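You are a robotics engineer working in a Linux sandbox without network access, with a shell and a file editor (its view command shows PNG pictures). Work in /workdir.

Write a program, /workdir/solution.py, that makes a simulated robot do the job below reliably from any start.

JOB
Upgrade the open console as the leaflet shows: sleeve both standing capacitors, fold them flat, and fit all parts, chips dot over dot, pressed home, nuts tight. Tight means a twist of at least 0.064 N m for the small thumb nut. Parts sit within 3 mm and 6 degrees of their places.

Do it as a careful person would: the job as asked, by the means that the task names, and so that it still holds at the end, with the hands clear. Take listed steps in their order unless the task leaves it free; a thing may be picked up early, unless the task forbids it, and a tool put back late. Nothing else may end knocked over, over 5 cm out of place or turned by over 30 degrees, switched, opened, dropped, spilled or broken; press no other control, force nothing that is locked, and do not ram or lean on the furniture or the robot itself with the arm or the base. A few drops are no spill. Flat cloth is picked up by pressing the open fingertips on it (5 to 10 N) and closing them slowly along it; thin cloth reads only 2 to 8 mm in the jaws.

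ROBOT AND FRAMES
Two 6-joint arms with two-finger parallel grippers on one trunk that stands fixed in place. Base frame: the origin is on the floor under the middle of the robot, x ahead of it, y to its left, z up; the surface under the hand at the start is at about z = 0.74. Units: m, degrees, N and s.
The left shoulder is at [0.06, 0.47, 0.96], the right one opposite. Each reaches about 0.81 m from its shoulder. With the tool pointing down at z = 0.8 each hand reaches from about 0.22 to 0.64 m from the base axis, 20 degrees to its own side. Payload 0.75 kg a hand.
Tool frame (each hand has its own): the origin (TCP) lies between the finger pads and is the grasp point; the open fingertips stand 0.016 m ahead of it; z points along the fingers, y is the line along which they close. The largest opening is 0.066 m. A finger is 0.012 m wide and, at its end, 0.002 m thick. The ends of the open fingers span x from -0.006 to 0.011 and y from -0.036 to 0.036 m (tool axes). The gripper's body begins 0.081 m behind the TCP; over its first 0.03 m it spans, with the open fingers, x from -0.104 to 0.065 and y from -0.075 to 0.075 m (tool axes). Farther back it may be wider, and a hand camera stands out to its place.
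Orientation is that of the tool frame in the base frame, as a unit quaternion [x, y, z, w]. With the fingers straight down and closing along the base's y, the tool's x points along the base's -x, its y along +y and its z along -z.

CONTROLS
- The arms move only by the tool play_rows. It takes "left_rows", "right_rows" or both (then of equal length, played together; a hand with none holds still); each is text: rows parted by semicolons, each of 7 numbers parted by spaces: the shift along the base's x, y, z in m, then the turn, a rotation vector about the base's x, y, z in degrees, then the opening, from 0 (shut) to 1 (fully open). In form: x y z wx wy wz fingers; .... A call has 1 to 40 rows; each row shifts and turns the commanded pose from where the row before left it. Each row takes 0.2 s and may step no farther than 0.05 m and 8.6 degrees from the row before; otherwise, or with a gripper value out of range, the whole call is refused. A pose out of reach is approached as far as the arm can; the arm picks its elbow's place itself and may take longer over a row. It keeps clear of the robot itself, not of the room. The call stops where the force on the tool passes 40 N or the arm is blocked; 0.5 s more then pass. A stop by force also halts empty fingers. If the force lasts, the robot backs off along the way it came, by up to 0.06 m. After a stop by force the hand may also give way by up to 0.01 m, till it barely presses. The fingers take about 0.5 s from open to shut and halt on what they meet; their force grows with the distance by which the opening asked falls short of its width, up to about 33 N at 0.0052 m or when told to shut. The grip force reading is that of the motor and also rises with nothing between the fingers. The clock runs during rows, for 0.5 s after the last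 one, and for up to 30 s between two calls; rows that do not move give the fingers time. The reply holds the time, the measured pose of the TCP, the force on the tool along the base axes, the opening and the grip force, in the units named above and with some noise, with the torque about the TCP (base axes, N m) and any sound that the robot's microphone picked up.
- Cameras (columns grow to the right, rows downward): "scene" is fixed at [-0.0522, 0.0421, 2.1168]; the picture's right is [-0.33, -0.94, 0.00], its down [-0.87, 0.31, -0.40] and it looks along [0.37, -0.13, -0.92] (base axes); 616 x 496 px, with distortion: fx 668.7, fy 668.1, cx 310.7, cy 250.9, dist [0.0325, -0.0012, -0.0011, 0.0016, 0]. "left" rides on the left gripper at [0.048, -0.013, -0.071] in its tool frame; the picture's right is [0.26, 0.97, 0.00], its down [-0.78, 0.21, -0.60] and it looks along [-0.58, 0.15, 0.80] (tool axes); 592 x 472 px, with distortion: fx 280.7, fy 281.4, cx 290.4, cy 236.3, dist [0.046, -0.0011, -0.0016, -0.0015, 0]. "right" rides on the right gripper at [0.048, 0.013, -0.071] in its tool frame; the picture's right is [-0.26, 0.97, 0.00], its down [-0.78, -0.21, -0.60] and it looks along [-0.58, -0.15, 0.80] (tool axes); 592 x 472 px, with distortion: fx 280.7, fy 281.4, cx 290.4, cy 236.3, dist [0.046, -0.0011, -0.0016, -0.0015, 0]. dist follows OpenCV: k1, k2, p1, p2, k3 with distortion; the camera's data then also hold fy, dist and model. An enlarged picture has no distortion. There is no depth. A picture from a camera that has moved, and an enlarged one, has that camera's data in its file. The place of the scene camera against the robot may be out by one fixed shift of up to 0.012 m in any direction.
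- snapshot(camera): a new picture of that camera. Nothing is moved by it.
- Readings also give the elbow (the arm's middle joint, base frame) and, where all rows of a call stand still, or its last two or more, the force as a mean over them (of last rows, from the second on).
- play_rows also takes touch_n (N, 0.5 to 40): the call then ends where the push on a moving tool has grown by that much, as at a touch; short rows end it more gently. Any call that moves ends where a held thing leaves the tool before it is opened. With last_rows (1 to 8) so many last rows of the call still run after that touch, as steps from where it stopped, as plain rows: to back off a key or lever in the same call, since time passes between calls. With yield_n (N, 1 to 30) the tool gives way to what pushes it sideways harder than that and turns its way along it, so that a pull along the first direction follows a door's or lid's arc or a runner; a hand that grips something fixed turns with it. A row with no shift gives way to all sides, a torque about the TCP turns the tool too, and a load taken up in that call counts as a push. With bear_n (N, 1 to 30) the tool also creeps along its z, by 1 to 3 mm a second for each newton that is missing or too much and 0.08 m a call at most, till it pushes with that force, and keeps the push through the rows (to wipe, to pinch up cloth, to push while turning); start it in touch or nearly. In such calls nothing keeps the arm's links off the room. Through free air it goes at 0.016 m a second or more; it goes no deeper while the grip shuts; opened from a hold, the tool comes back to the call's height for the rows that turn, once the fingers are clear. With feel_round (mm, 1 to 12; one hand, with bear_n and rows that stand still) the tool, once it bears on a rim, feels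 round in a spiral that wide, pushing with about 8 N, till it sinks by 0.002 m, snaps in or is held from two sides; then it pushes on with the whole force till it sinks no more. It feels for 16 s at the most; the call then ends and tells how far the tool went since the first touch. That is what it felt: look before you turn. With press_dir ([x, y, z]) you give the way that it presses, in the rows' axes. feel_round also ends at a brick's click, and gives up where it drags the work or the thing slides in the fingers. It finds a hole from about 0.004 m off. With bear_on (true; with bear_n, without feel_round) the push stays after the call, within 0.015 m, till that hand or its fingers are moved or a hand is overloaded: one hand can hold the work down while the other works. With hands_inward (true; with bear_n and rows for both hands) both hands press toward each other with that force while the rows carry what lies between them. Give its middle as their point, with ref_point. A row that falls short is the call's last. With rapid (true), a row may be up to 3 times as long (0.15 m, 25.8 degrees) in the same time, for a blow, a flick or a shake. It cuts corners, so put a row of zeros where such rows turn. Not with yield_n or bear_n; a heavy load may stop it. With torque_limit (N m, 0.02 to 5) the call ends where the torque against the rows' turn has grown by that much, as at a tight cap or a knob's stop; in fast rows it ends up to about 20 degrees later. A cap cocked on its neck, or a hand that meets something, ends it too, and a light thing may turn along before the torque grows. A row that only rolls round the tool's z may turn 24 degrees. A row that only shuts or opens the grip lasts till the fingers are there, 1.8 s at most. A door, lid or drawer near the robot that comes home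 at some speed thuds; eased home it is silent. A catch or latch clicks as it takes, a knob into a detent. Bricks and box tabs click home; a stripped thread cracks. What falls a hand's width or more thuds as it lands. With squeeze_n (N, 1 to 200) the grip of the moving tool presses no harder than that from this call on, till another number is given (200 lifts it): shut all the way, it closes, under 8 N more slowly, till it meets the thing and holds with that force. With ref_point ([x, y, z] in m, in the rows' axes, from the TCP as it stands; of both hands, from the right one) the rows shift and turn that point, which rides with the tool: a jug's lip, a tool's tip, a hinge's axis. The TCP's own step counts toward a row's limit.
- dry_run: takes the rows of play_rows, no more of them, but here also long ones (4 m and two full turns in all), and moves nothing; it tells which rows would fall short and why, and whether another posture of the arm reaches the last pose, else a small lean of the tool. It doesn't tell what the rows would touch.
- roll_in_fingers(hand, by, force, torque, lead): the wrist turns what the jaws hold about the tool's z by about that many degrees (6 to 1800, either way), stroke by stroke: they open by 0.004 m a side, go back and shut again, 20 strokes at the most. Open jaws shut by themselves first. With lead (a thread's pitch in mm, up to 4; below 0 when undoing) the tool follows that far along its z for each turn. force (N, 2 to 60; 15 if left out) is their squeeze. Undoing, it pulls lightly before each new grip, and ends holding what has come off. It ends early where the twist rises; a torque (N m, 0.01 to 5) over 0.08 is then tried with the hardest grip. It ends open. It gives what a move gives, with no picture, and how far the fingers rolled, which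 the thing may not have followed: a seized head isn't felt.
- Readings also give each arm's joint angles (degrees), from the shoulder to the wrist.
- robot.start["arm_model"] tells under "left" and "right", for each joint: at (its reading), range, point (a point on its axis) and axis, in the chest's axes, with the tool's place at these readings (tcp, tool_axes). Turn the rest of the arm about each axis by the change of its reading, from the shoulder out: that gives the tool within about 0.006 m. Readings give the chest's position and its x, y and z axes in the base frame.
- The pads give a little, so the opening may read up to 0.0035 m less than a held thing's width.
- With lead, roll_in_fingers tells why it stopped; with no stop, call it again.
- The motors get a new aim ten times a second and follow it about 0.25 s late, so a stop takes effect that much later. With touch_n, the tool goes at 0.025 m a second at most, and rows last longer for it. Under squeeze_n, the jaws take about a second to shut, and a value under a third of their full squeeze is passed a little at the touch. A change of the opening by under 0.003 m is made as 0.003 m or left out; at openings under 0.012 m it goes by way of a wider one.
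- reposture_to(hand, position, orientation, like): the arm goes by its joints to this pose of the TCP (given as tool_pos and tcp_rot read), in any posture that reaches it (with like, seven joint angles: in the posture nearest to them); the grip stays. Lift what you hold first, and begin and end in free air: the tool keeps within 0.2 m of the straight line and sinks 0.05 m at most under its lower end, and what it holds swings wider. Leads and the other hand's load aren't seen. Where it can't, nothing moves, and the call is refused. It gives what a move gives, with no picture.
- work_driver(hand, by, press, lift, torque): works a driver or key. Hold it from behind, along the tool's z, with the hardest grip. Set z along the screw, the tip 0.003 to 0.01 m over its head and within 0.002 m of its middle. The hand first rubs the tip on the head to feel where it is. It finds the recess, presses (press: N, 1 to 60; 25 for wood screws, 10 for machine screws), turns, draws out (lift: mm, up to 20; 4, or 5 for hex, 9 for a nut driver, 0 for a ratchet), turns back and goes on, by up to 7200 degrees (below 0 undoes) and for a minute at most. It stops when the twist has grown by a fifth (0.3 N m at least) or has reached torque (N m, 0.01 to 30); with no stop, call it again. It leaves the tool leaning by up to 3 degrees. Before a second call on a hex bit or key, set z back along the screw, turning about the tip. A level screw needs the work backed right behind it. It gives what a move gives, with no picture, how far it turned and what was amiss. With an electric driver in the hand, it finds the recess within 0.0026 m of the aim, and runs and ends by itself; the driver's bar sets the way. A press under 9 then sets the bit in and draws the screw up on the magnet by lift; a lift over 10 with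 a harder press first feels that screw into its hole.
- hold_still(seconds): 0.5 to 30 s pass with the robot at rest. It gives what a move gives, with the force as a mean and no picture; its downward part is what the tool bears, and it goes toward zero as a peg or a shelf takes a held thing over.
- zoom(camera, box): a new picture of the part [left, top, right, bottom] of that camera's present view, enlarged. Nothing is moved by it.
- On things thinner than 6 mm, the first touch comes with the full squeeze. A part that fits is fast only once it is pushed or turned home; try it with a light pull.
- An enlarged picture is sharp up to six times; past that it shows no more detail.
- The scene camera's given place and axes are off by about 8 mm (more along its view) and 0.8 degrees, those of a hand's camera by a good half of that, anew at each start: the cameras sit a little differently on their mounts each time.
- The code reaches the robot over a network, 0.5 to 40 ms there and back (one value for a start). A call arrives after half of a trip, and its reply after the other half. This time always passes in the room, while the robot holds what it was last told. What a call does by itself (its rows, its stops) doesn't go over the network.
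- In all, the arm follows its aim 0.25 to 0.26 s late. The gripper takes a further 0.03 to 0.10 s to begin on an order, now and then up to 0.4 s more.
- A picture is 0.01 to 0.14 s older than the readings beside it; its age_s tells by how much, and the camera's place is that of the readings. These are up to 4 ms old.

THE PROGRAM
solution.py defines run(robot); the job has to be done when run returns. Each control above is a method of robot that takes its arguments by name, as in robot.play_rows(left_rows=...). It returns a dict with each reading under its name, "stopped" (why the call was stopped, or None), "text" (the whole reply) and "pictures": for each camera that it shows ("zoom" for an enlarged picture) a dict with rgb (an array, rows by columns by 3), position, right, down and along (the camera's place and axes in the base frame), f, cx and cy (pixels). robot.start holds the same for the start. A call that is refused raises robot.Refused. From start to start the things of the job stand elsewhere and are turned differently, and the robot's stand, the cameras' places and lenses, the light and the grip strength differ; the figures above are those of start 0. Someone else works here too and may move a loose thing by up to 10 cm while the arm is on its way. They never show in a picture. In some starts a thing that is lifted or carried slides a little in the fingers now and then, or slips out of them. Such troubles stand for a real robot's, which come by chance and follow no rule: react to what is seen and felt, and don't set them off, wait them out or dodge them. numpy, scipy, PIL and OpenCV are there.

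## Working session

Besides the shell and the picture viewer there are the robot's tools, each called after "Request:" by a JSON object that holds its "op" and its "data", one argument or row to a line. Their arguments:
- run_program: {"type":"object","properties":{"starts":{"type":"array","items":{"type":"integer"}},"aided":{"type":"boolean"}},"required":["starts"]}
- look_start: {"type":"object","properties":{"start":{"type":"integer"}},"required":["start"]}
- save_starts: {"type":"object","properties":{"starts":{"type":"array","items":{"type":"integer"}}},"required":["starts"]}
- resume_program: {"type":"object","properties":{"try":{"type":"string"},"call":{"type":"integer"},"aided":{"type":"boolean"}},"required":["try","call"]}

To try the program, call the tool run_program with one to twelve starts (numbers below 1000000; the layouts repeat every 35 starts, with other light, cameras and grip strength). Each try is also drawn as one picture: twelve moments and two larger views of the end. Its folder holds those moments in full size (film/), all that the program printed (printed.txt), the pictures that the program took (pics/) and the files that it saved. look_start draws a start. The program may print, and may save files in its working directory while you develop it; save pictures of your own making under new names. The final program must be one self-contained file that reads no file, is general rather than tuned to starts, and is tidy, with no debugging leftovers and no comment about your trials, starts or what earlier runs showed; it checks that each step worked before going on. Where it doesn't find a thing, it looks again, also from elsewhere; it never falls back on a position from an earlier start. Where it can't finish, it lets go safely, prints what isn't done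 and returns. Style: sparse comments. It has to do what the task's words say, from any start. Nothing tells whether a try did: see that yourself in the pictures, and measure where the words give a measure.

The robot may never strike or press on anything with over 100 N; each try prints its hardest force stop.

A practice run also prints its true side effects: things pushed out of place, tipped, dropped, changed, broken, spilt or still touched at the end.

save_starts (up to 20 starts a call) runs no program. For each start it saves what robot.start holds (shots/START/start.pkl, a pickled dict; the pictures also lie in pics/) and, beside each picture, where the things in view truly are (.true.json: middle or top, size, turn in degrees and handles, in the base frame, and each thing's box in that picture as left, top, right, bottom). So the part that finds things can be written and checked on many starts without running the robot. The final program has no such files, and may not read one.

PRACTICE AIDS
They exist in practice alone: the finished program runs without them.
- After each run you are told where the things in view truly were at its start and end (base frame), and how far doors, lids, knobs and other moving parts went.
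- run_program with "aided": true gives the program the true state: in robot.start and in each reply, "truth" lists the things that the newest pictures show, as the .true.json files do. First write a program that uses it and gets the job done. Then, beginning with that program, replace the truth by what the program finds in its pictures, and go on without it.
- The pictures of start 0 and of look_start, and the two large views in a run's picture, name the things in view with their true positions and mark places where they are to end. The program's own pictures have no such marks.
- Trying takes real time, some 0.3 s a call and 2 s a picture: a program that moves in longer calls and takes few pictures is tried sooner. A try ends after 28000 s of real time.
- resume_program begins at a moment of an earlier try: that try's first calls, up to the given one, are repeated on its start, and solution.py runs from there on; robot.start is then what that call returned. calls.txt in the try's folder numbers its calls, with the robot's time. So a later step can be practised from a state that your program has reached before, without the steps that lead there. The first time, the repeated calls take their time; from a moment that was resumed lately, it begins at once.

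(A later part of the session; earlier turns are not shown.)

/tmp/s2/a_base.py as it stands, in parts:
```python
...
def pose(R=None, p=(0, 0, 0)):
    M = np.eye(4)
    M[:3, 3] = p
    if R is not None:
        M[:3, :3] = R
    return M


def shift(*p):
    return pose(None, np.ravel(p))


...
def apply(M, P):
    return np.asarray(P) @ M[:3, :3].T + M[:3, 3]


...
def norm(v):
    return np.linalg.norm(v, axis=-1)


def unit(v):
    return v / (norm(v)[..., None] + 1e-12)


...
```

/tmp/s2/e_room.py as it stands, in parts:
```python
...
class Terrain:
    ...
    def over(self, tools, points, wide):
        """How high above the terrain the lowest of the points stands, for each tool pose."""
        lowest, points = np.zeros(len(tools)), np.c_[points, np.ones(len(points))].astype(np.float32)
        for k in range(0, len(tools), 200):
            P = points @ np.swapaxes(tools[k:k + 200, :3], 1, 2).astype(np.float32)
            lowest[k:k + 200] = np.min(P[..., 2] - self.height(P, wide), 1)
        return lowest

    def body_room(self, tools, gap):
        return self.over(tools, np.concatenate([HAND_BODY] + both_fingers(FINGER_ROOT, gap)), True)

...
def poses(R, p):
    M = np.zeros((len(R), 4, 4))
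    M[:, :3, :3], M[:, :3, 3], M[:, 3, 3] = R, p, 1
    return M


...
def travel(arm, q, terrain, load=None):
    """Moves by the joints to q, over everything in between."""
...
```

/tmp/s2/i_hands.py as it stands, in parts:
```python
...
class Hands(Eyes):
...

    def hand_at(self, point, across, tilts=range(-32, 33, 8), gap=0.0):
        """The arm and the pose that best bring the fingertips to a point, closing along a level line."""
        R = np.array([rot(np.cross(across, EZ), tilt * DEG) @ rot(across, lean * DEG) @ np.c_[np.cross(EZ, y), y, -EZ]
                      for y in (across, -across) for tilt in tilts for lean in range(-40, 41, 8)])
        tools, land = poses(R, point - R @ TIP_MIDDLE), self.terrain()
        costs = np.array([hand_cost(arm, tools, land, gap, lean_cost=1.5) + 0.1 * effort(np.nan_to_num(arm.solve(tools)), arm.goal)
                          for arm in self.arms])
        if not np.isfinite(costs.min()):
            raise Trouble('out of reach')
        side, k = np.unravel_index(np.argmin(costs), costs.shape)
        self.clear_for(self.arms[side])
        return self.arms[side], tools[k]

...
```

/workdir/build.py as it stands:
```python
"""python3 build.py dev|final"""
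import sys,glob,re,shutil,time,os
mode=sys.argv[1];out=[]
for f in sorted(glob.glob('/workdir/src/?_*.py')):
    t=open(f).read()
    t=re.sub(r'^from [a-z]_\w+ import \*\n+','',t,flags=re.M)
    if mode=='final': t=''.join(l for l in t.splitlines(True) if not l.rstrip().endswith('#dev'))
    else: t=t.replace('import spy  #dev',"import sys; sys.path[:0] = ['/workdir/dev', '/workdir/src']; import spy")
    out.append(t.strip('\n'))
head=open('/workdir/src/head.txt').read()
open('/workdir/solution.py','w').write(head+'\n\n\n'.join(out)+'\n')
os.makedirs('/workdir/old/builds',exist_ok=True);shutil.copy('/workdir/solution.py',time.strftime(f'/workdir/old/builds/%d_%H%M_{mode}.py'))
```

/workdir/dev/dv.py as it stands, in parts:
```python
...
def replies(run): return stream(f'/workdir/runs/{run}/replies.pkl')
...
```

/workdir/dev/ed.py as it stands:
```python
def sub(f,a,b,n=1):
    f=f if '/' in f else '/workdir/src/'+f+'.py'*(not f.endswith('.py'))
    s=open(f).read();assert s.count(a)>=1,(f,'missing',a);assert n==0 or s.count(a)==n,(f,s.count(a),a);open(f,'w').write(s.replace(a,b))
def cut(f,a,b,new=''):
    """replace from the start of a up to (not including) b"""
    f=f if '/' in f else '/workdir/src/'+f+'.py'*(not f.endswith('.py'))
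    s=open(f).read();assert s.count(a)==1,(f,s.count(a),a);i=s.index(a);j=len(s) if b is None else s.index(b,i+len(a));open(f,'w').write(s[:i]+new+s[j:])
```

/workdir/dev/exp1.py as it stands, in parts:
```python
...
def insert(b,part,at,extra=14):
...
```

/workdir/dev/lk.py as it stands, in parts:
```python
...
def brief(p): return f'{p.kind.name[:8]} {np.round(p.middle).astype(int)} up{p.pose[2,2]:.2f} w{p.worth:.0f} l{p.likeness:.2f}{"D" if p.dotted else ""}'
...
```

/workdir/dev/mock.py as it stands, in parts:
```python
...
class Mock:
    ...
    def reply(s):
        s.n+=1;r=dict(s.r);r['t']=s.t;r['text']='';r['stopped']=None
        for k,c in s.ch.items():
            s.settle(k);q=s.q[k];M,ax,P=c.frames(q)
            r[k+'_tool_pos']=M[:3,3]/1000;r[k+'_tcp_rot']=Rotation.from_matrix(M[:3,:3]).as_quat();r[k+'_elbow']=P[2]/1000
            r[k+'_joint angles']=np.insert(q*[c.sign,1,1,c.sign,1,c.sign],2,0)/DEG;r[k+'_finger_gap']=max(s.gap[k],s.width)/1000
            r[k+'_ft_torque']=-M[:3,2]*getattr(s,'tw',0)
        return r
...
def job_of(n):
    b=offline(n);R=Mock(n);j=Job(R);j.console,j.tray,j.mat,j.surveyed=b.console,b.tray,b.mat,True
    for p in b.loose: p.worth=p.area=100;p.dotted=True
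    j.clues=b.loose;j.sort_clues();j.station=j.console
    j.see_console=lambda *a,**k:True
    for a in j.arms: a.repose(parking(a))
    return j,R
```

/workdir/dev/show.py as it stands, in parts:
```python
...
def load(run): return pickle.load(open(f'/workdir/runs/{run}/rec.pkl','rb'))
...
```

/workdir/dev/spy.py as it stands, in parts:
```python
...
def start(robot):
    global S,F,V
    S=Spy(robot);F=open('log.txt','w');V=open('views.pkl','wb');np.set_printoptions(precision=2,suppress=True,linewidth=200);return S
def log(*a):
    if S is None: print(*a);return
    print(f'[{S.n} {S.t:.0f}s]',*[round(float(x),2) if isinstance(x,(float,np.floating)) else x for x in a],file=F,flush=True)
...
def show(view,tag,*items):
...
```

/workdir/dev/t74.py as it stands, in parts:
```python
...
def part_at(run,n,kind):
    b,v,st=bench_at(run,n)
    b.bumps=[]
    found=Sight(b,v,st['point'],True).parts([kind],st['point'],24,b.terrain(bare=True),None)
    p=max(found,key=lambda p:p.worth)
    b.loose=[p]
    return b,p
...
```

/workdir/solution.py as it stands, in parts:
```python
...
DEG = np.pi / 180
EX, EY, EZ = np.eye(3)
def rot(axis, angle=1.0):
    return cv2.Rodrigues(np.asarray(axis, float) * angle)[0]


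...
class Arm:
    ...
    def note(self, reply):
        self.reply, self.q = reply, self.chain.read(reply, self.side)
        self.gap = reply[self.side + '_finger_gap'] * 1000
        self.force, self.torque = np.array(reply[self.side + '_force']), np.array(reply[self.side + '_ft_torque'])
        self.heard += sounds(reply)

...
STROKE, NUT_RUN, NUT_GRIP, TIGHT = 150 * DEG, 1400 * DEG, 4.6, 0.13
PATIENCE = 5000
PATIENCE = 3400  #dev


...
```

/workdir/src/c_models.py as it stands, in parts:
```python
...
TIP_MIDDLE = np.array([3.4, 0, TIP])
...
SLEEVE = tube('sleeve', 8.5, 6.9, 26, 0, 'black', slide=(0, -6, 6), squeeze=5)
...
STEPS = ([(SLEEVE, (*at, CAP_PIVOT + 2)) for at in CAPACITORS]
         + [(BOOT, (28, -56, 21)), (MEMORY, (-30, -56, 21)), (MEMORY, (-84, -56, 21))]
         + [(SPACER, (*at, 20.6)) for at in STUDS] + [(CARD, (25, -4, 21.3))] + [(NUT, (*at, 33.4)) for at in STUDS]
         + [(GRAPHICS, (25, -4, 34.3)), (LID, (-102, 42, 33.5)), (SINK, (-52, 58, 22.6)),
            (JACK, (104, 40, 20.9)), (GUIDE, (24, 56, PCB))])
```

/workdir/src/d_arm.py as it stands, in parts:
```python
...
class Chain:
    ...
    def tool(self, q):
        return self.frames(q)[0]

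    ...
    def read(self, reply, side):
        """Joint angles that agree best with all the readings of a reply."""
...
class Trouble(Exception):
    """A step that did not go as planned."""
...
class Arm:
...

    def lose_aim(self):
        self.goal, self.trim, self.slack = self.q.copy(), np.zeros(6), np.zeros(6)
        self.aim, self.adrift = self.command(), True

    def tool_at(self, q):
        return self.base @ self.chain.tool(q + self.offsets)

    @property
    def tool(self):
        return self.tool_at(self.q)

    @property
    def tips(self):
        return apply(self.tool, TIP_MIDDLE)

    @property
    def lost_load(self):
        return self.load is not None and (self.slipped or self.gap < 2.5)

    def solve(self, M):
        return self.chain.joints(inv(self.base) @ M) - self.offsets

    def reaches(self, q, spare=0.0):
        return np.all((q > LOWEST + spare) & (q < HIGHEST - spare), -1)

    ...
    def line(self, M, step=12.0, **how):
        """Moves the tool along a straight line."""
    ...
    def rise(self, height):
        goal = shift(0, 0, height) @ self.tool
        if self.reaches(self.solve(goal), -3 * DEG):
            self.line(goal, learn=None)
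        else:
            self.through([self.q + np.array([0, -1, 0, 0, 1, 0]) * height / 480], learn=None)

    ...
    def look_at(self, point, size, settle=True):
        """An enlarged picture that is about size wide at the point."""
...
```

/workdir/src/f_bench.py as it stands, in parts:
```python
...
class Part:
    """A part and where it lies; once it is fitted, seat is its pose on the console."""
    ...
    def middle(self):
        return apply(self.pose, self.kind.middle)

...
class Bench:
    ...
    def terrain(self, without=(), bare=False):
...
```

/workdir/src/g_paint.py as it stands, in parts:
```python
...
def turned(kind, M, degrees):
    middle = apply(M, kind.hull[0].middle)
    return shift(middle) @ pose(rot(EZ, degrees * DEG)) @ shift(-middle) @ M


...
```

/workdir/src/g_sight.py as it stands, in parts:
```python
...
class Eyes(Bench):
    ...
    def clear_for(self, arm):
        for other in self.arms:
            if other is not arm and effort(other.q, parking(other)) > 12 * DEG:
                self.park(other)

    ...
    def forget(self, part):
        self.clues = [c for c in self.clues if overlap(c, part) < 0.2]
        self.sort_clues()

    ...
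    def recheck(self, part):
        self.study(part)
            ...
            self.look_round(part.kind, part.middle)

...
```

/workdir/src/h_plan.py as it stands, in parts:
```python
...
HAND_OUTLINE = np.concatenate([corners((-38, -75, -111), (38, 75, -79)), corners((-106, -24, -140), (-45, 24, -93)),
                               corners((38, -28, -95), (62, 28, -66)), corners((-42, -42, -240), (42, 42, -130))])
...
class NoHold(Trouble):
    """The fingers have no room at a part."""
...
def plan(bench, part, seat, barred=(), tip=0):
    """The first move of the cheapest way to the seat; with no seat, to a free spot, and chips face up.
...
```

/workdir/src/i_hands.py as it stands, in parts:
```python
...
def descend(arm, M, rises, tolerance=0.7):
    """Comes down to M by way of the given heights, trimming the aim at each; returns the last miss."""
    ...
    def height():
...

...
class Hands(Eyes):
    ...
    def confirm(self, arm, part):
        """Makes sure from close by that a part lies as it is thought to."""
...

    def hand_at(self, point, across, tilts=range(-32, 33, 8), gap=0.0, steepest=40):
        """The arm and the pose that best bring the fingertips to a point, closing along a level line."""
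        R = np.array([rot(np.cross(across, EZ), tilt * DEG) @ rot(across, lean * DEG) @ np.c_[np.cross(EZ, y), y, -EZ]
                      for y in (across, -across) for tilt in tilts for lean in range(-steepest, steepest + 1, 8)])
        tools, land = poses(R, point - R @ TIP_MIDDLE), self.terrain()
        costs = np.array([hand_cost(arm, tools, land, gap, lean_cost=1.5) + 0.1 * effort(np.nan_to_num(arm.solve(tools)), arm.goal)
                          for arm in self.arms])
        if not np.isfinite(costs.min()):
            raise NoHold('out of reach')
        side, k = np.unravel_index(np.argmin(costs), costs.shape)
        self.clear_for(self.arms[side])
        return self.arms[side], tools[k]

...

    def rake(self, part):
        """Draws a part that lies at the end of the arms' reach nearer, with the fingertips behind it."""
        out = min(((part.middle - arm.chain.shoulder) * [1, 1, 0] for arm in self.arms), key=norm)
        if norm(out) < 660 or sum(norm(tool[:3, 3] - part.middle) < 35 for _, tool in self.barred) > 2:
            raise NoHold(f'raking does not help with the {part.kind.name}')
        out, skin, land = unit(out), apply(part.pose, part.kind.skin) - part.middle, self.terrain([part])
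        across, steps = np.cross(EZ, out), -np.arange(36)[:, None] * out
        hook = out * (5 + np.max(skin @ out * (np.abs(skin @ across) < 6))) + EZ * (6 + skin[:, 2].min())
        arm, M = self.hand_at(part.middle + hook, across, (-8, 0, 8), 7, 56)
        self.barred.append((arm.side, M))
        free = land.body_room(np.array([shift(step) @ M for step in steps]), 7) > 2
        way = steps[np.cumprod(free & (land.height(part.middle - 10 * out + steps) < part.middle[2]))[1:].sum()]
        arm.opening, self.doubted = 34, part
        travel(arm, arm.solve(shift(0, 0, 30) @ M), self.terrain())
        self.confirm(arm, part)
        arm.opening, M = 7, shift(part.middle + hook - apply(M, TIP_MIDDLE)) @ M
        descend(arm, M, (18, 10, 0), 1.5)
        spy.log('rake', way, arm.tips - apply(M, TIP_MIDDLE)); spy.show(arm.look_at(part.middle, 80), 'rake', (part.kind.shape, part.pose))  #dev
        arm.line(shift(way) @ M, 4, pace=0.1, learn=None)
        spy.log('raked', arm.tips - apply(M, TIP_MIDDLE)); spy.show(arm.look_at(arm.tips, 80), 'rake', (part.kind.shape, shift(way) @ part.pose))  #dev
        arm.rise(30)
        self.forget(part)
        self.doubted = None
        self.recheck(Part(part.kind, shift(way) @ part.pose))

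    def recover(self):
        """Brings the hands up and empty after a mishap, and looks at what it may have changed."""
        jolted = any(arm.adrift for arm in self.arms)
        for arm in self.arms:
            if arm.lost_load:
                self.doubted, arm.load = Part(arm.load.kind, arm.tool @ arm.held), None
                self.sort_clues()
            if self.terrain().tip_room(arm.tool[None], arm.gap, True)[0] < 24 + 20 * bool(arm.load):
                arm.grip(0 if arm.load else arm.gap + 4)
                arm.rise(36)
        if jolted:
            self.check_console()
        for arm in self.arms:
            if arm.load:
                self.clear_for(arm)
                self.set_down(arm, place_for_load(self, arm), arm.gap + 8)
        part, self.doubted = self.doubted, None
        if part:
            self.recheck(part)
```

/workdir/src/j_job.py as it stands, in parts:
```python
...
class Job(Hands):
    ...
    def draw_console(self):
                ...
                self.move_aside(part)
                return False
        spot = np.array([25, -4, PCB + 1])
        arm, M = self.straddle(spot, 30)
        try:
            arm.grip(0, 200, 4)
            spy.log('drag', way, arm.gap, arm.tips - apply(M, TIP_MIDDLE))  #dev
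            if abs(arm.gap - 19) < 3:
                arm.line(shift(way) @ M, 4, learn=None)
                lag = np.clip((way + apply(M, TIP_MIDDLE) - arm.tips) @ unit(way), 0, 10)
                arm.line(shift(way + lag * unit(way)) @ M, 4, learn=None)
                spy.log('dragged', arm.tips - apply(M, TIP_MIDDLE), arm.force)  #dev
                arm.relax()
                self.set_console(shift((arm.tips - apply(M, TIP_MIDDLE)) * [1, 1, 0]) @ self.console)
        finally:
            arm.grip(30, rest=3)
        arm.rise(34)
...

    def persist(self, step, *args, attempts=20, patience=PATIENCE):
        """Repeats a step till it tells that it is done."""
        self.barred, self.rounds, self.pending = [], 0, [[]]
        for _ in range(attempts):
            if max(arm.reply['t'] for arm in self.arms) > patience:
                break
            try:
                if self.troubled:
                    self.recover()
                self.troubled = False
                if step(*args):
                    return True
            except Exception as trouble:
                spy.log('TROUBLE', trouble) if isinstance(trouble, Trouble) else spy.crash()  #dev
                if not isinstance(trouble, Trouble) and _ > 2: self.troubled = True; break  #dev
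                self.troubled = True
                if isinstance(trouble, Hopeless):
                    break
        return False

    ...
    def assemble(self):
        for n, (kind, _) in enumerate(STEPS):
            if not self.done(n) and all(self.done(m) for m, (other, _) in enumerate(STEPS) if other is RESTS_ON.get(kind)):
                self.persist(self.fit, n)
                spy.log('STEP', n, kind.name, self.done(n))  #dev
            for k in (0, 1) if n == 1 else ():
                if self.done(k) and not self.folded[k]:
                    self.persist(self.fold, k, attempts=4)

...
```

```bash
cd /workdir; cut -c1-190 runs/021_start15/log.txt | grep -v " cal " | tail -75
```

```text
[181 990s] study sleeve [661.32 -89.75 745.  ] sleeve [660.32 -89.28 744.55] up 0.02 worth 204 like 4.11 False;
[181 990s] no hold sleeve [660.32 -89.28 744.55] 2 4.11
[181 990s] plan upgrade card right stage  1.25 0.08 1.09 0.08 tip [ 0.   0.  10.9] z [ 0.  0. -1.] y [0. 1. 0.]
[184 1006s] confirm upgrade card 0.86 [ 0.8  -0.31  0.45 -0.35 -0.47  0.  ] own 6482.77 1.33 [('upgrade card', 5743), ('upgrade card', 735), ('upgrade card', 807)] False
[187 1010s] refit upgrade card 0.84 [ 0.32 -0.08  0.2   0.07 -0.04 -0.05]
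[188 1011s] descend 9.71 [-2.34 -0.59 -1.11]
[189 1012s] descend 3 [0.96 0.56 0.44]
[190 1013s] descend 0 [0.73 0.59 0.6 ]
[190 1013s] at grasp 12.47 [0.73 0.59 0.6 ]
[191 1015s] gripped 19.2 20.0 13.8
[195 1020s] held 0.87 534.97 [-0.07 -0.02  0.14 -0.09 -0.07  0.34] 19.2
[196 1022s] descend 10 [ 0.45 -0.31 -0.84]
[197 1023s] descend 3 [0.62 1.41 1.2 ]
[198 1024s] descend -1.5 [0.93 1.07 3.44]
[204 1031s] search sleeve 1 1
[207 1037s] search sleeve 2 32
[304 1292s] search sleeve 3 6
[323 1358s] plan upgrade card right stage  2.08 0.72 1.09 0.27 tip [ 1.19  0.   11.32] z [ 0.38  0.   -0.92] y [0. 1. 0.]
[326 1372s] confirm upgrade card 0.86 [-0.53 -1.09  0.17 -0.27  0.44 -0.22] own 5493.14 1.44 [('upgrade card', 4760), ('upgrade card', 565), ('upgrade card', 642), ('graphics chip', 298), ('
[329 1376s] refit upgrade card 0.86 [-0.03  0.14  0.    0.02  0.06  0.05]
[330 1378s] descend 9.28 [ 1.26  0.12 -1.05]
[331 1378s] descend 3 [ 2.06 -0.35  0.26]
[332 1380s] descend 0 [ 3.12 -0.38  2.51]
[333 1380s] at grasp 10.84 [ 3.55 -0.64  2.23]
[334 1383s] gripped 19.2 20.0 12.9
[338 1390s] slid 0.66 0.88 [-1.92 -0.05  0.95 -0.02 -0.21  0.27]
[338 1390s] held 0.88 540.87 [0. 0. 0. 0. 0. 0.] 19.2
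[339 1392s] descend 10 [1.85 0.61 0.06]
[340 1393s] descend 3 [-0.77  0.4  -0.26]
[341 1394s] descend -1.5 [1.13 0.11 2.97]
[347 1403s] search sleeve 4 14
[381 1482s] no hold sleeve [656.98 -73.07 743.99] 0 1.0
[385 1502s] study sleeve [656.98 -73.07 745.  ] sleeve [659.65 -76.46 743.79] up -0.03 worth 54 like 1.20 False;
[385 1502s] no hold sleeve [659.65 -76.46 743.79] 1 1.2
[388 1514s] study sleeve [659.65 -76.46 745.  ] sleeve [659.77 -76.68 744.33] up -0.06 worth 69 like 1.43 False;
[388 1514s] no hold sleeve [659.77 -76.68 744.33] 2 1.43
[388 1514s] search sleeve 4 3
[397 1537s] search sleeve 5 27
[401 1551s] tight travel 960.0 0.0 640.0 [195.12 196.26]
[401 1551s] tight travel 1080.0 0.0 680.0 [195.12 188.31]
[401 1551s] tight travel 1000.0 0.0 0.0 [195.12 153.6 ]
[478 1770s] study sleeve [ 490.01 -444.99  745.  ] jack block [ 472.96 -432.32  752.99] up 0.01 worth 1466 like 0.81 False;
[478 1770s] search sleeve 6 3
[484 1789s] no hold sleeve [661.04 -89.79 744.09] 0 3.72
[487 1800s] study sleeve [661.04 -89.79 745.  ] sleeve [661.2  -89.64 744.45] up -0.00 worth 150 like 3.96 False;
[487 1800s] no hold sleeve [661.2  -89.64 744.45] 1 3.96
[490 1812s] study sleeve [661.2  -89.64 745.  ] sleeve [660.98 -89.92 744.26] up 0.01 worth 153 like 2.93 False;
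[490 1812s] no hold sleeve [660.98 -89.92 744.26] 2 2.93
[490 1812s] search sleeve 6 1
[493 1824s] search sleeve 7 32
[517 1886s] study sleeve [ 489.43 -428.27  745.  ] heat sink [ 468.65 -426.54  752.58] up 1.00 worth 372 like 0.45 False;
[520 1895s] study sleeve [273.86 -40.39 745.  ] sleeve [273.73 -42.45 744.14] up -0.00 worth 74 like 0.26 False;
[523 1902s] study sleeve [273.73 -42.45 745.  ] heat sink [277.1  -40.08 752.13] up 1.00 worth 480 like 0.88 False;
[523 1902s] plan sleeve right final  2.21 1.15 0.23 0.83 tip [ 0.87  0.   13.87] z [-0.71  0.   -0.71] y [0. 1. 0.]
[526 1922s] confirm sleeve 0.29 [  0.3   -5.68 -15.08   0.6   -0.37  -0.01] own -2.71 -0.01 [('memory chip', 52), ('memory chip', 52), ('jack block', 517)] True
[526 1922s] TROUBLE the sleeve does not lie as it seemed to
[529 1933s] study sleeve [ 464.11 -448.41  745.  ] sleeve [ 460.33 -426.37  744.04] up -0.01 worth 126 like 0.42 False;
[532 1940s] study sleeve [ 460.33 -426.37  745.  ] sleeve [ 476.16 -460.53  743.71] up 0.02 worth 117 like 0.41 False;
[532 1940s] plan sleeve right final  2.2 0.76 0.26 1.18 tip [-0.73  0.   13.56] z [ 0.79  0.   -0.61] y [0. 1. 0.]
[535 1959s] confirm sleeve 0.51 [ 0.48  3.64 -2.61 -0.45  0.34  0.01] own 188.75 0.71 [('boot chip', 109), ('boot chip', 109), ('memory chip', 83), ('memory chip', 82), ('memory chip', 142),
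[538 1965s] refit sleeve 0.4 [-0.04 -0.7   1.82 -0.97  0.15  0.01]
[539 1966s] descend 7.67 [-2.52  0.26 -1.87]
[540 1967s] descend 3 [-1.94  0.44 -0.19]
[541 1968s] descend -2.12 [-0.79  0.7   3.38]
[542 1969s] at grasp 0.62 [-0.46  0.5   1.13]
[543 1975s] gripped 18.4 8.5 4.3
[544 1976s] TROUBLE the sleeve was not caught
[549 1983s] study sleeve [ 474.63 -457.53  745.  ] jack block [ 442.96 -456.87  754.34] up -0.30 worth 874 like 0.51 False; sleeve [ 484.97 -437.04  744.03] up -0.00 worth 77 like 0.26 False
[552 1989s] study sleeve [ 484.97 -437.04  745.  ]
[552 1989s] search sleeve 7 25
[570 2044s] no hold sleeve [662.68 -85.26 744.04] 0 1.18
[573 2058s] study sleeve [662.68 -85.26 745.  ] sleeve [661.1  -89.64 744.31] up 0.01 worth 132 like 2.99 False;
[573 2058s] no hold sleeve [661.1  -89.64 744.31] 1 2.99
[576 2070s] study sleeve [661.1  -89.64 745.  ] sleeve [661.07 -89.23 744.29] up 0.00 worth 146 like 3.45 False;
[576 2070s] no hold sleeve [661.07 -89.23 744.29] 2 3.45
```

```bash
cd /workdir; ls -l --time-style=full-iso runs/021_start15/dbg | awk '{print $7,$9}' | sed -n '2p;20p;40p;60p;$p'; ls -l --time-style=full-iso runs/021_start15/ | awk '{print $7,$9}'; for s in 25 26 27 28 29 30 31 32 33 34 15; do echo $s $(ls -l --time-style=full-iso runs/020_start$s/dbg | awk '{print substr($7,1,8)}' | sort | sed -n '2p;$p') $(tail -1 runs/020_start$s/calls.txt); done; grep -n "tray\|leaflet" runs/021_start15/log.txt
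cat > dev/t75.py <<'E'
import sys; sys.path[:0]=['/workdir/dev','/workdir/src']
from t74 import *
import i_hands
b,p=part_at('021_start15',181,SLEEVE)
print(brief(p))
b.__class__=i_hands.Hands;b.barred=[]
b.clear_for=lambda a:None
def stop(*a,**k): print('travel',np.round(a[1]/DEG)); raise SystemExit
i_hands.travel=stop
b.rake(p)
E
python3 dev/t75.py
```

```text
07:17:12.130949859 0014_find.jpg
07:21:30.606059290 0116_look.jpg
07:26:32.568073948 0178_look.jpg
07:31:14.880405335 0249_look.jpg
07:54:51.769988431 0576_look.jpg
 
00:00:00.000000000 calls.txt
07:54:51.763975704 dbg
07:57:09.047981250 film
00:00:00.000000000 film.png
07:54:57.843975950 log.txt
07:54:48.052628235 pics
07:54:58.247975966 printed.txt
07:55:16.471976702 replies.pkl
07:07:22.164002047 solution.py
07:54:51.769988431 views.pkl
25 05:18:07 06:12:20 1144 1703.8 s play_rows
26 05:18:10 06:11:05 1054 1544.8 s play_rows
27 05:17:31 06:07:55 1048 1521.3 s play_rows
28 05:17:28 06:14:40 1180 1776.0 s play_rows
29 05:18:47 06:34:44 1844 2681.1 s play_rows
30 05:18:09 06:04:27 972 1385.5 s play_rows
31 05:17:31 06:09:38 1093 1650.3 s play_rows
32 05:18:40 06:13:22 1128 1626.6 s play_rows
33 05:17:32 06:11:06 1073 1629.7 s play_rows
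34 05:18:09 06:19:28 1263 1913.8 s play_rows
15 05:18:47 06:57:41 1935 3530.0 s play_rows
20:[128 832s] leaflet 27.0 34.65
21:[128 832s] tray [454.25 -50.64 745.     0.     0.    -0.01] [0. 0. 0. 0. 0. 0.] [206.45  37.59  -5.     0.     0.     0.15]Traceback (most recent call last):
  File "/workdir/dev/t75.py", line 4, in <module>
    b,p=part_at('021_start15',181,SLEEVE)
        ~~~~~~~^^^^^^^^^^^^^^^^^^^^^^^^^^
  File "/workdir/dev/t74.py", line 4, in part_at
    b,v,st=bench_at(run,n)
           ~~~~~~~~^^^^^^^
  File "/workdir/dev/lk.py", line 27, in bench_at
    return b,view_of(run,cams[n]),st
             ~~~~~~~^^^^^^^^^^^^^
  File "/workdir/dev/dv.py", line 40, in view_of
    rgb=cv2.imread(picfiles(run)[d['n']])[...,::-1]
                   ~~~~~~~~~~~~~^^^^^^^^
KeyError: 181
```

```bash
cd /workdir; sed -i "s/part_at('021_start15',181/part_at('020_start15',553/" dev/t75.py; python3 dev/t75.py 2>&1 | tail -5; cat >> /tmp/b.py <<'E'
import sys; sys.path[:0]=['/workdir/dev','/workdir/src']
from t74 import *
b,p=part_at('020_start15',553,SLEEVE)
arm=b.arms[0];out=unit((p.middle-arm.chain.shoulder)*[1,1,0]);across=np.cross(EZ,out);land=b.terrain()
pt=p.middle+out*9.5+EZ*1.8
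for y in (across,-across):
  for lean in range(-64,65,4):
    R=rot(across,lean*DEG)@np.c_[np.cross(EZ,y),y,-EZ];T=pose(R,pt-R@TIP_MIDDLE);q=arm.solve(T)
    if np.isfinite(q).all(): print(lean,np.round(q/DEG),np.round(arm.solve(shift(0,0,30)@T)/DEG),land.over(T[None],HAND_OUTLINE,True),land.body_room(T[None],7))
E
python3 /tmp/b.py
```

```text
    arm, M = self.hand_at(part.middle + hook, across, (-8, 0, 8), 7, 56)
             ~~~~~~~~~~~~^^^^^^^^^^^^^^^^^^^^^^^^^^^^^^^^^^^^^^^^^^^^^^^
  File "/workdir/src/i_hands.py", line 204, in hand_at
    raise NoHold('out of reach')
h_plan.NoHold: out of reach
-64 [  32.   65.   65. -180.   13.  180.] [  32.   60.   67. -180.   11.  180.] [-36.29] [-36.29]
-60 [  32.   64.   63. -180.    7.  180.] [  32.   60.   65. -180.    5.  180.] [-27.53] [-27.53]
-56 [  32.   64.   60. -180.    0.  180.] [32. 60. 62. -0.  2. -0.] [-18.79] [-18.79]
-52 [32. 64. 57. -0.  7.  0.] [32. 60. 59. -0.  9. -0.] [-10.12] [-10.12]
-48 [32. 65. 53. -0. 14.  0.] [32. 61. 54. -0. 17.  0.] [6.27] [-0.66]
-44 [32. 67. 47. -0. 22.  0.] [32. 63. 49. -0. 24.  0.] [13.22] [7.03]
-40 [32. 69. 40. -0. 31.  0.] [32. 65. 41. -0. 33.  0.] [20.09] [14.57]
-36 [32. 73. 30.  0. 41. -0.] [32. 70. 31.  0. 43. -0.] [26.84] [20.04]
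-64 [  32.   65.   65. -180.   14.   -0.] [  32.   61.   68. -180.   13.   -0.] [-76.73] [-76.73]
-60 [  32.   64.   64. -180.    8.   -0.] [  32.   60.   66. -180.    6.   -0.] [-66.42] [-66.42]
-56 [  32.   64.   61. -180.    1.   -0.] [  32.   60.   63.   -0.    1. -180.] [-55.93] [-55.93]
-52 [  32.   64.   58.   -0.    5. -180.] [ 32.  60.  60.  -0.   8. 180.] [-45.28] [-45.28]
-48 [  32.   65.   55.   -0.   13. -180.] [  32.   61.   56.   -0.   15. -180.] [-34.55] [-34.55]
-44 [  32.   66.   50.   -0.   20. -180.] [  32.   62.   51.   -0.   23. -180.] [-23.77] [-23.77]
-40 [  32.   68.   44.   -0.   29. -180.] [  32.   64.   45.   -0.   31. -180.] [-13.] [-13.]
-36 [ 32.  71.  35.   0.  38. 180.] [ 32.  67.  36.   0.  40. 180.] [-2.3] [-2.3]
-32 [  32.   78.   19.   -0.   51. -180.] [  32.   74.   21.   -0.   53. -180.] [8.28] [8.28]
```

```bash
cd /workdir; python3 - <<'E'
import pickle
s=pickle.load(open('shots/15/start.pkl','rb'));print(s['arm_model']['right']['range'])
E
grep -rn "66" notes* 2>/dev/null | head; grep -h "HIGHEST = " old/src_0*/d_arm.py | sort | uniq -c; python3 - <<'E'
import pickle,glob,numpy as np
for run in sorted(glob.glob('/workdir/runs/020_*'))[:4]:
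    f=open(run+'/replies.pkl','rb');m=[]
    while True:
        try: n,name,kw,d=pickle.load(f)
        except EOFError: break
        for s in('left','right'):
            if s+'_joint angles' in d: m.append(d[s+'_joint angles'])
    m=np.array(m);print(m.max(0),m.min(0))
E
```

```text
[[-175.0, 175.0], [-104.0, 70.0], [0.0, 0.0], [2.0, 178.0], [-175.0, 175.0], [-105.0, 126.0], [-175.0, 175.0]]
      7 HIGHEST = np.array([100, 66, 150, 115, 118, 165]) * DEG
[ 69.7  68.2   0.  146.7  68.5 111.8 162.7] [ -28.8  -41.1    0.    30.9  -66.9   16.4 -162.5]
[ 66.5  65.7   0.  133.6  58.7  98.4 152.2] [  -8.5  -27.2    0.    34.2  -64.4   16.  -157.4]
[ 68.9  65.6   0.  132.6  56.9 105.5 160.2] [  -6.2  -30.1    0.    22.5  -77.1   19.4 -161.1]
[ 68.   63.2   0.  133.   66.6  96.6 150.4] [   1.2  -28.8    0.    36.1  -69.    19.  -160.8]
```

```bash
cd /workdir; python3 - <<'E'
import sys; sys.path.insert(0,'/workdir/dev')
from ed import *
sub('i_hands','''    def hand_at(self, point, across, tilts=range(-32, 33, 8), gap=0.0, steepest=40):''','''    def hand_at(self, point, across, tilts=range(-32, 33, 8), gap=0.0):''')
sub('i_hands','''for lean in range(-steepest, steepest + 1, 8)])''','''for lean in range(-40, 41, 8)])''')
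sub('i_hands','''            raise NoHold('out of reach')''','''            raise Trouble('out of reach')''')
t=open('src/i_hands.py').read()
a=t.index('        out = min(((part.middle');b=t.index('        arm.opening, self.doubted = 34, part')
t=t[:a]+'''        arm = min(self.arms, key=lambda arm: norm(part.middle - arm.chain.shoulder))
        out, land = (part.middle - arm.chain.shoulder) * [1, 1, 0], self.terrain([part])
        worthwhile = norm(out) > 660 and sum(norm(tool[:3, 3] - part.middle) < 35 for _, tool in self.barred) < 3
        out, skin = unit(out), apply(part.pose, part.kind.skin) - part.middle
        across, steps = np.cross(EZ, out), -np.arange(36)[:, None] * out
        hook = out * (5 + np.max(skin @ out * (np.abs(skin @ across) < 6))) + EZ * (6 + skin[:, 2].min())
        R = np.array([rot(across, -lean * DEG) @ np.c_[-out, across, -EZ] for lean in range(46, 19, -2)])
        tools = poses(R, part.middle + hook - R @ TIP_MIDDLE)
        fine = arm.reaches(arm.solve(tools), -2.5 * DEG) & (land.body_room(tools, 7) > 5)
        M = tools[np.argmax(fine)]
        free = (land.body_room(np.array([shift(step) @ M for step in steps]), 7) > 1) & (land.height(part.middle - 10 * out + steps) < part.middle[2])
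        way = steps[np.cumprod(free[1:]).sum()]
        if not worthwhile or not fine.any() or norm(way) < 6:
            raise NoHold(f'no way to rake the {part.kind.name}')
        self.clear_for(arm)
        self.barred.append((arm.side, M))
'''+t[b:]
t=t.replace("arm.line(shift(way) @ M, 4, pace=0.1, learn=None)","arm.line(shift(way) @ M, 4, learn=None)")
open('src/i_hands.py','w').write(t)
E
cat >> dev/t75.py <<'E'
E
sed -i 's/^def stop.*/def stop(*a,**k): import inspect; L=inspect.currentframe().f_back.f_locals; print(np.round(a[1]\/DEG),L["way"],L["hook"],L["fine"]); raise SystemExit/' dev/t75.py; python3 dev/t75.py; cat dev/t43.py | head -50
```

```text
sleeve [661 -90 744] up0.00 w158 l2.58
from mock import *
import spy;spy.log=lambda *a:print(*a) if a[0] in('stroke','stand up','drag','dragged','search','TROUBLE','tight travel') else None
np.set_printoptions(precision=1,suppress=True)
for n in (3,7,12):
    j,R=job_of(n)
    for k in(0,1): R.width=6;j.stand_up(k)
    R.width=19;j.station=None;j.check_console=lambda:True;print(j.draw_console(),j.draw_console());j.station=j.console
    for k in (5,6,7,8): j.count_in(k,next(p for p in j.loose if p.kind is STEPS[k][0]))
    R.width=13;j.seated[8].turned=1000*DEG;R.tw=.25;j.tighten(8);print(j.seated[8].fast,R.t)
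    R.width=0;j.take_in=lambda *a,**k:None;j.clues=[c for c in j.clues if c.kind not in(BOOT,CARD)];j.sort_clues();t=R.t
    if n==3: print(j.persist(j.fit,2),R.t-t,R.n)Traceback (most recent call last):
  File "/workdir/dev/t75.py", line 10, in <module>
    b.rake(p)
    ~~~~~~^^^
  File "/workdir/src/i_hands.py", line 234, in rake
    raise NoHold(f'no way to rake the {part.kind.name}')
h_plan.NoHold: no way to rake the sleeve
```

```bash
cd /workdir; cat >> dev/t75.py <<'E'
E
python3 - <<'E'
t=open('/workdir/dev/t75.py').read().replace("b.rake(p)","""try: b.rake(p)
except NoHold as e:
    L=e.__traceback__.tb_next.tb_frame.f_locals
    print(L['worthwhile'],L['fine'],L['free'],L['way'],L['hook']);print(L['land'].body_room(np.array([shift(s)@L['M'] for s in L['steps']]),7).round(0),L['land'].height(p.middle-10*L['out']+L['steps']))""")
open('/workdir/dev/t75.py','w').write(t)
E
python3 dev/t75.py
```

```text
sleeve [661 -90 744] up0.00 w158 l2.58
True [False  True  True False False False False False False False False False False False] [ True  True  True  True False False False False False False False False False False False False False False False False False False False False False False False False
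 False False False False False False False False] [-2.53 -1.6   0.  ] [9.38 5.94 1.91]
[  7.   7.   7.   7.  -3.  -3.  -3.  -3.  -3.  -3.  -3.  -3.  -3.  -3.  -3.  -3.  -3.  -3.  -3.  -3.  -3.  -3.  -3.  -3.  -3. -14. -14. -14. -14. -14. -14. -14. -14.
 -14. -14. -14.] [740. 740. 740. 740. 740. 740. 740. 740. 740. 740. 740. 740. 740. 740. 740. 740. 740. 740. 740. 740. 740. 740. 740. 740. 740. 740. 740. 740. 740. 740. 740. 740. 740.
 740. 740. 740.]
```

```bash
cd /workdir; python3 - <<'E'
import sys; sys.path.insert(0,'/workdir/dev')
from ed import *
t=open('src/i_hands.py').read()
a=t.index('    def rake(self, part):');b=t.index('    def recover(self):')
t=t[:a]+'''    def rake_path(self, arm, part):
        """Tool poses that set the fingertips down behind a part and draw it towards the shoulder."""
        out, land = unit((part.middle - arm.chain.shoulder) * [1, 1, 0]), self.terrain([part])
        across, skin = np.cross(EZ, out), apply(part.pose, part.kind.skin) - part.middle
        hook = out * (5 + np.max(skin @ out * (np.abs(skin @ across) < 6))) + EZ * (6 + skin[:, 2].min())
        R, path = np.array([rot(across, -lean * DEG) @ np.c_[-out, across, -EZ] for lean in range(20, 50)]), []
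        for middle in part.middle - np.arange(0, 40, 4)[:, None] * out:
            tools = poses(R, middle + hook - R @ TIP_MIDDLE)
            fine = np.flatnonzero(arm.reaches(arm.solve(tools), -2.5 * DEG) & (land.body_room(tools, 7) > 3))
            if not len(fine) or land.height(middle - 10 * out) > middle[2]:
                break
            path.append(tools[fine[len(fine) // 2]])
        return np.array(path)

    def rake(self, part):
        """Draws a part that lies at the end of the arms' reach nearer."""
        arm = min(self.arms, key=lambda arm: norm(part.middle - arm.chain.shoulder))
        path, before = self.rake_path(arm, part), part.middle
        tried = sum(norm(tool[:3, 3] - before) < 35 for _, tool in self.barred)
        if norm((before - arm.chain.shoulder)[:2]) < 660 or len(path) < 3 or tried > 2:
            raise NoHold(f'no way to rake the {part.kind.name}')
        self.clear_for(arm)
        self.barred.append((arm.side, path[0]))
        arm.opening, self.doubted = 34, part
        travel(arm, arm.solve(shift(0, 0, 30) @ path[0]), self.terrain())
        self.confirm(arm, part)
        arm.opening, path = 7, shift(part.middle - before) @ path
        descend(arm, path[0], (18, 10, 0), 1.5)
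        spy.log('rake', len(path), arm.tips - apply(path[0], TIP_MIDDLE)); spy.show(arm.look_at(part.middle, 80), 'rake', (part.kind.shape, part.pose))  #dev
        for M in path[1:]:
            arm.line(M, learn=None)
        arm.rise(30)
        self.forget(part)
        self.doubted = None
        self.recheck(Part(part.kind, shift(apply(path[-1], TIP_MIDDLE) - apply(path[0], TIP_MIDDLE)) @ part.pose))

'''+t[b:]
open('src/i_hands.py','w').write(t)
sub('j_job','''                self.troubled = True
                if isinstance(trouble, Hopeless):''','''                self.report(f'Held up: {trouble}')
                self.troubled = True
                if isinstance(trouble, Hopeless):''')
sub('j_job','''            if max(arm.reply['t'] for arm in self.arms) > patience:''','''            if self.clock > patience:''')
sub('j_job','''    def persist(self, step''','''    @property
    def clock(self):
        return max(arm.reply['t'] for arm in self.arms)

    def report(self, words):
        print(f'{self.clock:5.0f} s  {words}')

    def persist(self, step''')
sub('j_job','''                self.persist(self.fit, n)
''','''                self.report(f'The {kind.name} is {"fitted" if self.persist(self.fit, n) else "not fitted"}.')
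''')
E
cat > dev/t75.py <<'E'
import sys; sys.path[:0]=['/workdir/dev','/workdir/src']
from t74 import *
from mock import *
import spy;spy.log=lambda *a:print(*a)
np.set_printoptions(precision=1,suppress=True)
b,p=part_at('020_start15',553,SLEEVE)
j,R=job_of(15)
j.leaflet,j.mat,j.console=b.leaflet,b.mat,b.console;j.clues.append(p);j.loose.append(p)
path=j.rake_path(j.arms[0],p);print(j.arms[0].solve(path)/DEG)
j.confirm=lambda *a:None;j.recheck=lambda p:print('recheck',p.middle)
j.rake(p)
p.pose=shift(apply(path[-1],TIP_MIDDLE)-apply(path[0],TIP_MIDDLE))@p.pose
for a in range(0,180,15):
    q=Part(SLEEVE,turned(SLEEVE,p.pose,a))
    try: plan(j,q,j.console@shift(STEPS[1][1]))
    except NoHold: print(a,'NO',len(j.rake_path(j.arms[0],q)))
E
python3 dev/t75.py 2>&1 | cut -c1-150
```

```text
[[32.3 67.  46.3 -0.  22.7 -0. ]
 [32.3 67.5 43.8 -0.  27.7  0. ]
 [32.3 67.5 42.8 -0.  30.7  0. ]
 [32.3 66.9 43.7 -0.  31.5  0. ]
 [32.3 65.6 46.3 -0.  30.1  0. ]
 [32.3 65.  47.  -0.  31.   0. ]
 [32.3 64.5 47.6  0.  31.9 -0. ]
 [32.3 65.4 44.5 -0.  37.1  0. ]
 [32.3 64.9 45.   0.  38.   0. ]
 [32.3 64.5 45.6 -0.  38.9  0. ]]
descend 18 [-0. -0. -0.]
descend 10 [-0. -0. -0.]
descend 0 [-0. -0. -0.]
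rake 10 [-0. -0. -0.]
recheck [ 630.5 -108.8  744.1]
plan sleeve right stage  5.648326990287549 0.7200762793684583 1.3515022876705485 0.16929734293674287 tip [ 5.   2.1 13. ] z [0. 1. 0.] y [0. 0. 1.]
plan sleeve right final  5.126439922873285 2.265722261438699 0.8532644646375888 2.0074531967969973 tip [2.  0.  8.2] z [-0.9  0.  -0.5] y [-0. -1. -0.
plan sleeve right final  5.356079725911583 1.7675258570376202 0.5158042800993236 3.0727495887746383 tip [ 1.3  0.  12.5] z [-0.9  0.   0.4] y [0. 1. 0
plan sleeve right final  3.1137666536704374 0.9107145001551031 0.20319270452155003 1.9998594489937842 tip [-0.1  0.  13. ] z [-0.9  0.  -0.5] y [-0. -
plan sleeve right final  3.138325976841836 0.9352738233265019 0.20319270452155003 1.9998594489937842 tip [-0.1  0.  13. ] z [-0.9  0.  -0.5] y [-0. -1
plan sleeve right final  4.732760237139608 2.0008867783466853 0.7332644646375888 1.9986089941553336 tip [ 2.   0.  14.2] z [-0.9  0.  -0.5] y [-0. -1.
plan sleeve right final  2.456129602479601 1.08913507382349 0.19640124350608656 1.170593285150025 tip [-0.1  0.  12.9] z [0.8 0.  0.6] y [0. 1. 0.]
plan sleeve right final  2.5043671566298187 1.1373726279737084 0.19640124350608645 1.1705932851500238 tip [ 0.1  0.  13.1] z [-0.8  0.  -0.6] y [0. 1.
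plan sleeve right final  4.001712979864152 1.9663285095351188 0.8666280156199353 1.1687564547090985 tip [-2.6  0.  15. ] z [ 0.8  0.  -0.6] y [-0. -1.
plan sleeve right stage  5.6192905320083755 0.9107943438965168 1.173564226006183 0.1274808817938768 tip [ 0.2  0.1 13. ] z [0.9 0.5 0. ] y [0. 0. 1.]
plan sleeve right stage  5.561465108504038 0.8529689203921788 1.173564226006183 0.1274808817938768 tip [-0.1  0.2 13. ] z [-0.5  0.9  0. ] y [0. 0. 1.
plan sleeve right stage  5.514793186951431 0.677600278810677 1.1864334539278998 0.24330837390105597 tip [ 0.6 -1.9 13. ] z [-0.7 -0.7  0. ] y [-0. -0.
```

```bash
cd /workdir; rm -rf old/src_021; cp -r src old/src_021; python3 dev/lint.py; python3 dev/t43.py 2>&1 | tail -4 | cut -c1-200; python3 build.py final; python3 -c "import solution"; grep -n "spy\|STAT\|#dev\|open(\|pickle\|sys\b" solution.py; wc solution.py; grep -n "#" solution.py | grep -v -- "-------" | cut -c1-190; sed -n 1,30p solution.py; tail -45 solution.py; awk 'length>140' solution.py | wc -l
```

```text
dups ['PATIENCE', 'run']
undefined y in top
undefined x in top
undefined z in top
undefined at in top
undefined turn in top
undefined self in top
unused ['about_tips']
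unread attrs []
unknown self/arm attrs {'n', 'ORIGIN', 'SIZE', 'WAYS'}
longest line 156
stroke 1000.0000000000001 [ 0.3 -1.   4.4] 13.0 drift [0. 0. 0.]
stroke 1300.0000000000002 [ 0.3 -0.9  4.4] 13.0 drift [0. 0. 0.]
stroke 1600.0000000000002 [ 0.3 -0.9  4.4] 13.0 drift [0. 0. 0.]
True 64.30000000000027
  2908  19368 148132 solution.py
14:# Lengths are in millimetres and angles in radians; only the robot's controls use metres and degrees.
446:# Points of the finger on the tool's +y side, with y counted from half the opening.
484:# Console frame: origin under its middle, x along it towards the A/V socket, y towards the cartridge slot.
543:# Tray frame: origin on its floor, in the middle.
556:# The leaflet's frame lies at the middle of its foot; its three lowest drawings span these stretches of y.
568:# Each part's frame lies at the middle of its foot, with the console's axes once it is fitted.
723:# Joint vector: heading, shoulder, elbow, forearm roll, wrist pitch, hand roll.
1089:# Heights that mark where the hand may never be, and where it may pass but not stop.
1434:# Colours are red over green, blue over green and brightness, all as logarithms.
1444:# For each ground: its colour, how much darker a shadow makes it, and how well it tells the light.
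1630:            # The shadow of the tray's rim goes on beyond the ends, but a part does not.
2173:        # A hold by the edges would also pinch what lies under the card.
2469:# Heights over its seat: where a part first meets the console, where it stops unforced, and below which it is in.
2566:            # A nut that has caught the thread stays behind under a light pull.
2714:                # A stroke that is cut short or drags the console may have met the end of the thread, so the next one is slow.
2862:        # Nothing snaps on the heat sink and the guide, so they are checked last; what is missing gets a second turn.
"""Upgrades the open console: finds the parts with the hand cameras and fits them in the leaflet's order."""
import contextlib
import functools
import itertools
import re

import cv2
import numpy as np
from scipy.optimize import linear_sum_assignment, linprog
from scipy.spatial.transform import Rotation

cv2.setNumThreads(1)

# Lengths are in millimetres and angles in radians; only the robot's controls use metres and degrees.
DEG = np.pi / 180
EX, EY, EZ = np.eye(3)


def rot(axis, angle=1.0):
    return cv2.Rodrigues(np.asarray(axis, float) * angle)[0]


def rotvec(R):
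    return Rotation.from_matrix(R).as_rotvec()


def pose(R=None, p=(0, 0, 0)):
    M = np.eye(4)
    M[:3, 3] = p
    if R is not None:
            if kind in (SINK, GUIDE) and self.done(n):
                self.persist(self.look_over, n, attempts=2)
        self.assemble()

    def look_over(self, n):
        return n not in self.seated or self.in_place(n)

    def withdraw(self):
        for arm in self.arms:
            self.park(arm)
        return True

    def left_to_do(self):
        return ([f'fit the {kind.name}' for n, (kind, _) in enumerate(STEPS) if not self.done(n)]
                + ['fold a capacitor' for folded in self.folded if not folded])


def press(arm, forces):
    """Pushes down ever harder till something snaps home."""
    arm.goal = arm.q.copy()
    for force in forces:
        if 'snap' not in arm.heard:
            arm.push(force)


def tally_twist(arm, strikes):
    """Adds up the evidence that a nut is tight; the torque reading is too noisy to trust once."""
    twist = arm.twist()
    if twist > TIGHT:
        twist = min(twist, arm.twist(True) + 0.02)
    if twist < 0.6 * TIGHT and strikes < 2:
        return 0
    return strikes + int(twist > TIGHT) + int(twist > 1.45 * TIGHT)


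def run(robot):
    job = Job(robot)
    try:
        job.work()
    except Exception as error:
        print('Stopped:', error)
        job.troubled = True
    job.persist(job.withdraw, attempts=4, patience=np.inf)
    undone = job.left_to_do()
    print('Not done: ' + ', '.join(undone) if undone else 'The console is upgraded.')
4
```

```bash
cd /workdir; grep -h "#dev" src/?_*.py | sed 's/^ *//' | grep -v "^spy\.\(log\|show\|keep\|crash\|state\)" | cut -c1-160; python3 - <<'E'
import ast,glob
for f in sorted(glob.glob('/workdir/src/?_*.py')):
    for l in open(f):
        if l.rstrip().endswith('#dev') and l.strip().startswith('spy'):
            for st in ast.parse(l.strip()).body:
                s=ast.unparse(st)
                if not s.startswith('spy.'): print(f,s)
                if any(k in s for k in('look','send','hold_still','random')) and not s.startswith("spy.log('look"): print('SIDE',s[:140])
E
python3 dev/lint.py
```

```text
import spy  #dev
STAT = []  #dev
part.score = fit.score  #dev
STAT.append((kind.name, np.sort(inside)[2] / np.median(outside), np.sort(outside)[2] / np.median(outside), np.sort(inside)[2] / np.sort(outside)[1]))  #dev
PATIENCE = 3400  #dev
if not isinstance(trouble, Trouble) and _ > 2: self.troubled = True; break  #dev
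robot = spy.start(robot)  #dev
SIDE spy.show(view, 'look', *[(p.kind.sketch, p.pose) for p in self.loose if p in found])
SIDE spy.state('look', point=point, radius=radius, tray=self.tray, mat=self.mat, leaflet=self.leaflet, console=self.console, seen=view.n)
SIDE spy.show(arm.look_at(part.middle, 80), 'rake', (part.kind.shape, part.pose))
dups []
undefined y in top
undefined x in top
undefined z in top
undefined at in top
undefined turn in top
undefined self in top
unused ['about_tips']
unread attrs ['force']
unknown self/arm attrs {'SIZE', 'ORIGIN', 'WAYS'}
longest line 156
```

```bash
cd /workdir; python3 - <<'E'
import sys; sys.path.insert(0,'/workdir/dev')
from ed import *
sub('j_job','PATIENCE = 5000\nPATIENCE = 3400  #dev\n','PATIENCE = 3600\n')
sub('d_arm','''        self.force, self.torque = np.array(reply[self.side + '_force']), np.array(reply[self.side + '_ft_torque'])
''','''        self.torque = np.array(reply[self.side + '_ft_torque'])
        self.force = np.array(reply[self.side + '_force'])  #dev
''')
E
python3 build.py final; python3 -c "import solution"; python3 dev/lint.py | tail -4; awk 'length>135{print FILENAME": "FNR": "length}' solution.py; cat dev/mock.py | head -40; rm -rf old/src_021; cp -r src old/src_021
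```

```text
unused ['about_tips']
unread attrs []
unknown self/arm attrs {'SIZE', 'WAYS', 'ORIGIN'}
longest line 156
solution.py: 604: 148
solution.py: 1259: 141
solution.py: 1265: 140
solution.py: 1477: 139
solution.py: 1528: 140
solution.py: 1546: 136
solution.py: 1621: 138
solution.py: 1746: 137
solution.py: 1833: 137
solution.py: 2211: 136
solution.py: 2314: 137
solution.py: 2376: 156
solution.py: 2655: 139
solution.py: 2778: 152
solution.py: 2794: 138
"""kinematic stand-in for the robot: smoke tests of the control flow only"""
import sys; sys.path[:0]=['/workdir/dev','/workdir/src']
from aid import *
import j_job
from j_job import *
class Mock:
    Refused=KeyError
    def __init__(s,n):
        s.start=pickle.load(open(f'/workdir/shots/{n}/start.pkl','rb'));s.r=dict(s.start);s.t=0;s.n=0;s.width=0
        s.ch={k:Chain(s.start,k) for k in('left','right')};s.M={k:s.ch[k].tool(s.ch[k].lead(s.ch[k].read(s.start,k),0)) for k in s.ch};s.gap={k:66 for k in s.ch}
    def settle(s,k,shake=False):
        c=s.ch[k];qc=c.joints(s.M[k]);q=qc-(c.lead(qc,0)-qc);F=c.lead(q,1)-c.lead(q,0);s.q=getattr(s,'q',{})
        s.q[k]=q if shake or k not in s.q else np.clip(s.q[k],q-F,q+F)
    def reply(s):
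        s.n+=1;r=dict(s.r);r['t']=s.t;r['text']='';r['stopped']=None
        for k,c in s.ch.items():
            s.settle(k);q=s.q[k];M,ax,P=c.frames(q)
            r[k+'_tool_pos']=M[:3,3]/1000;r[k+'_tcp_rot']=Rotation.from_matrix(M[:3,:3]).as_quat();r[k+'_elbow']=P[2]/1000
            r[k+'_joint angles']=np.insert(q*[c.sign,1,1,c.sign,1,c.sign],2,0)/DEG;r[k+'_finger_gap']=max(s.gap[k],s.width)/1000
            r[k+'_ft_torque']=-M[:3,2]*getattr(s,'tw',0)
        return r
    def play_rows(s,left_rows=None,right_rows=None,**kw):
        k='left' if left_rows else 'right'
        for row in (left_rows or right_rows).split(';'):
            v=np.array(row.split(),float);assert np.isfinite(v).all();s.M[k]=pose(rot(v[3:6]*DEG)@s.M[k][:3,:3],s.M[k][:3,3]+1000*v[:3]);s.gap[k]=66*v[6];s.t+=.2;s.settle(k,norm(v[3:6])>9)
        s.t+=.5;return s.reply()
    def reposture_to(s,hand,position,orientation,like):
        s.M[hand]=pose(Rotation.from_quat(orientation).as_matrix(),np.array(position)*1000);return s.reply()
    def hold_still(s,seconds): s.t+=seconds;return s.reply()
    def zoom(s,camera,box):
        r=s.reply();p=dict(s.start['pictures'][camera]);r['pictures']={'zoom':p};return r
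def job_of(n):
    b=offline(n);R=Mock(n);j=Job(R);j.console,j.tray,j.mat,j.surveyed=b.console,b.tray,b.mat,True
    for p in b.loose: p.worth=p.area=100;p.dotted=True
    j.clues=b.loose;j.sort_clues();j.station=j.console
    j.see_console=lambda *a,**k:True
    for a in j.arms: a.repose(parking(a))
    return j,R
```

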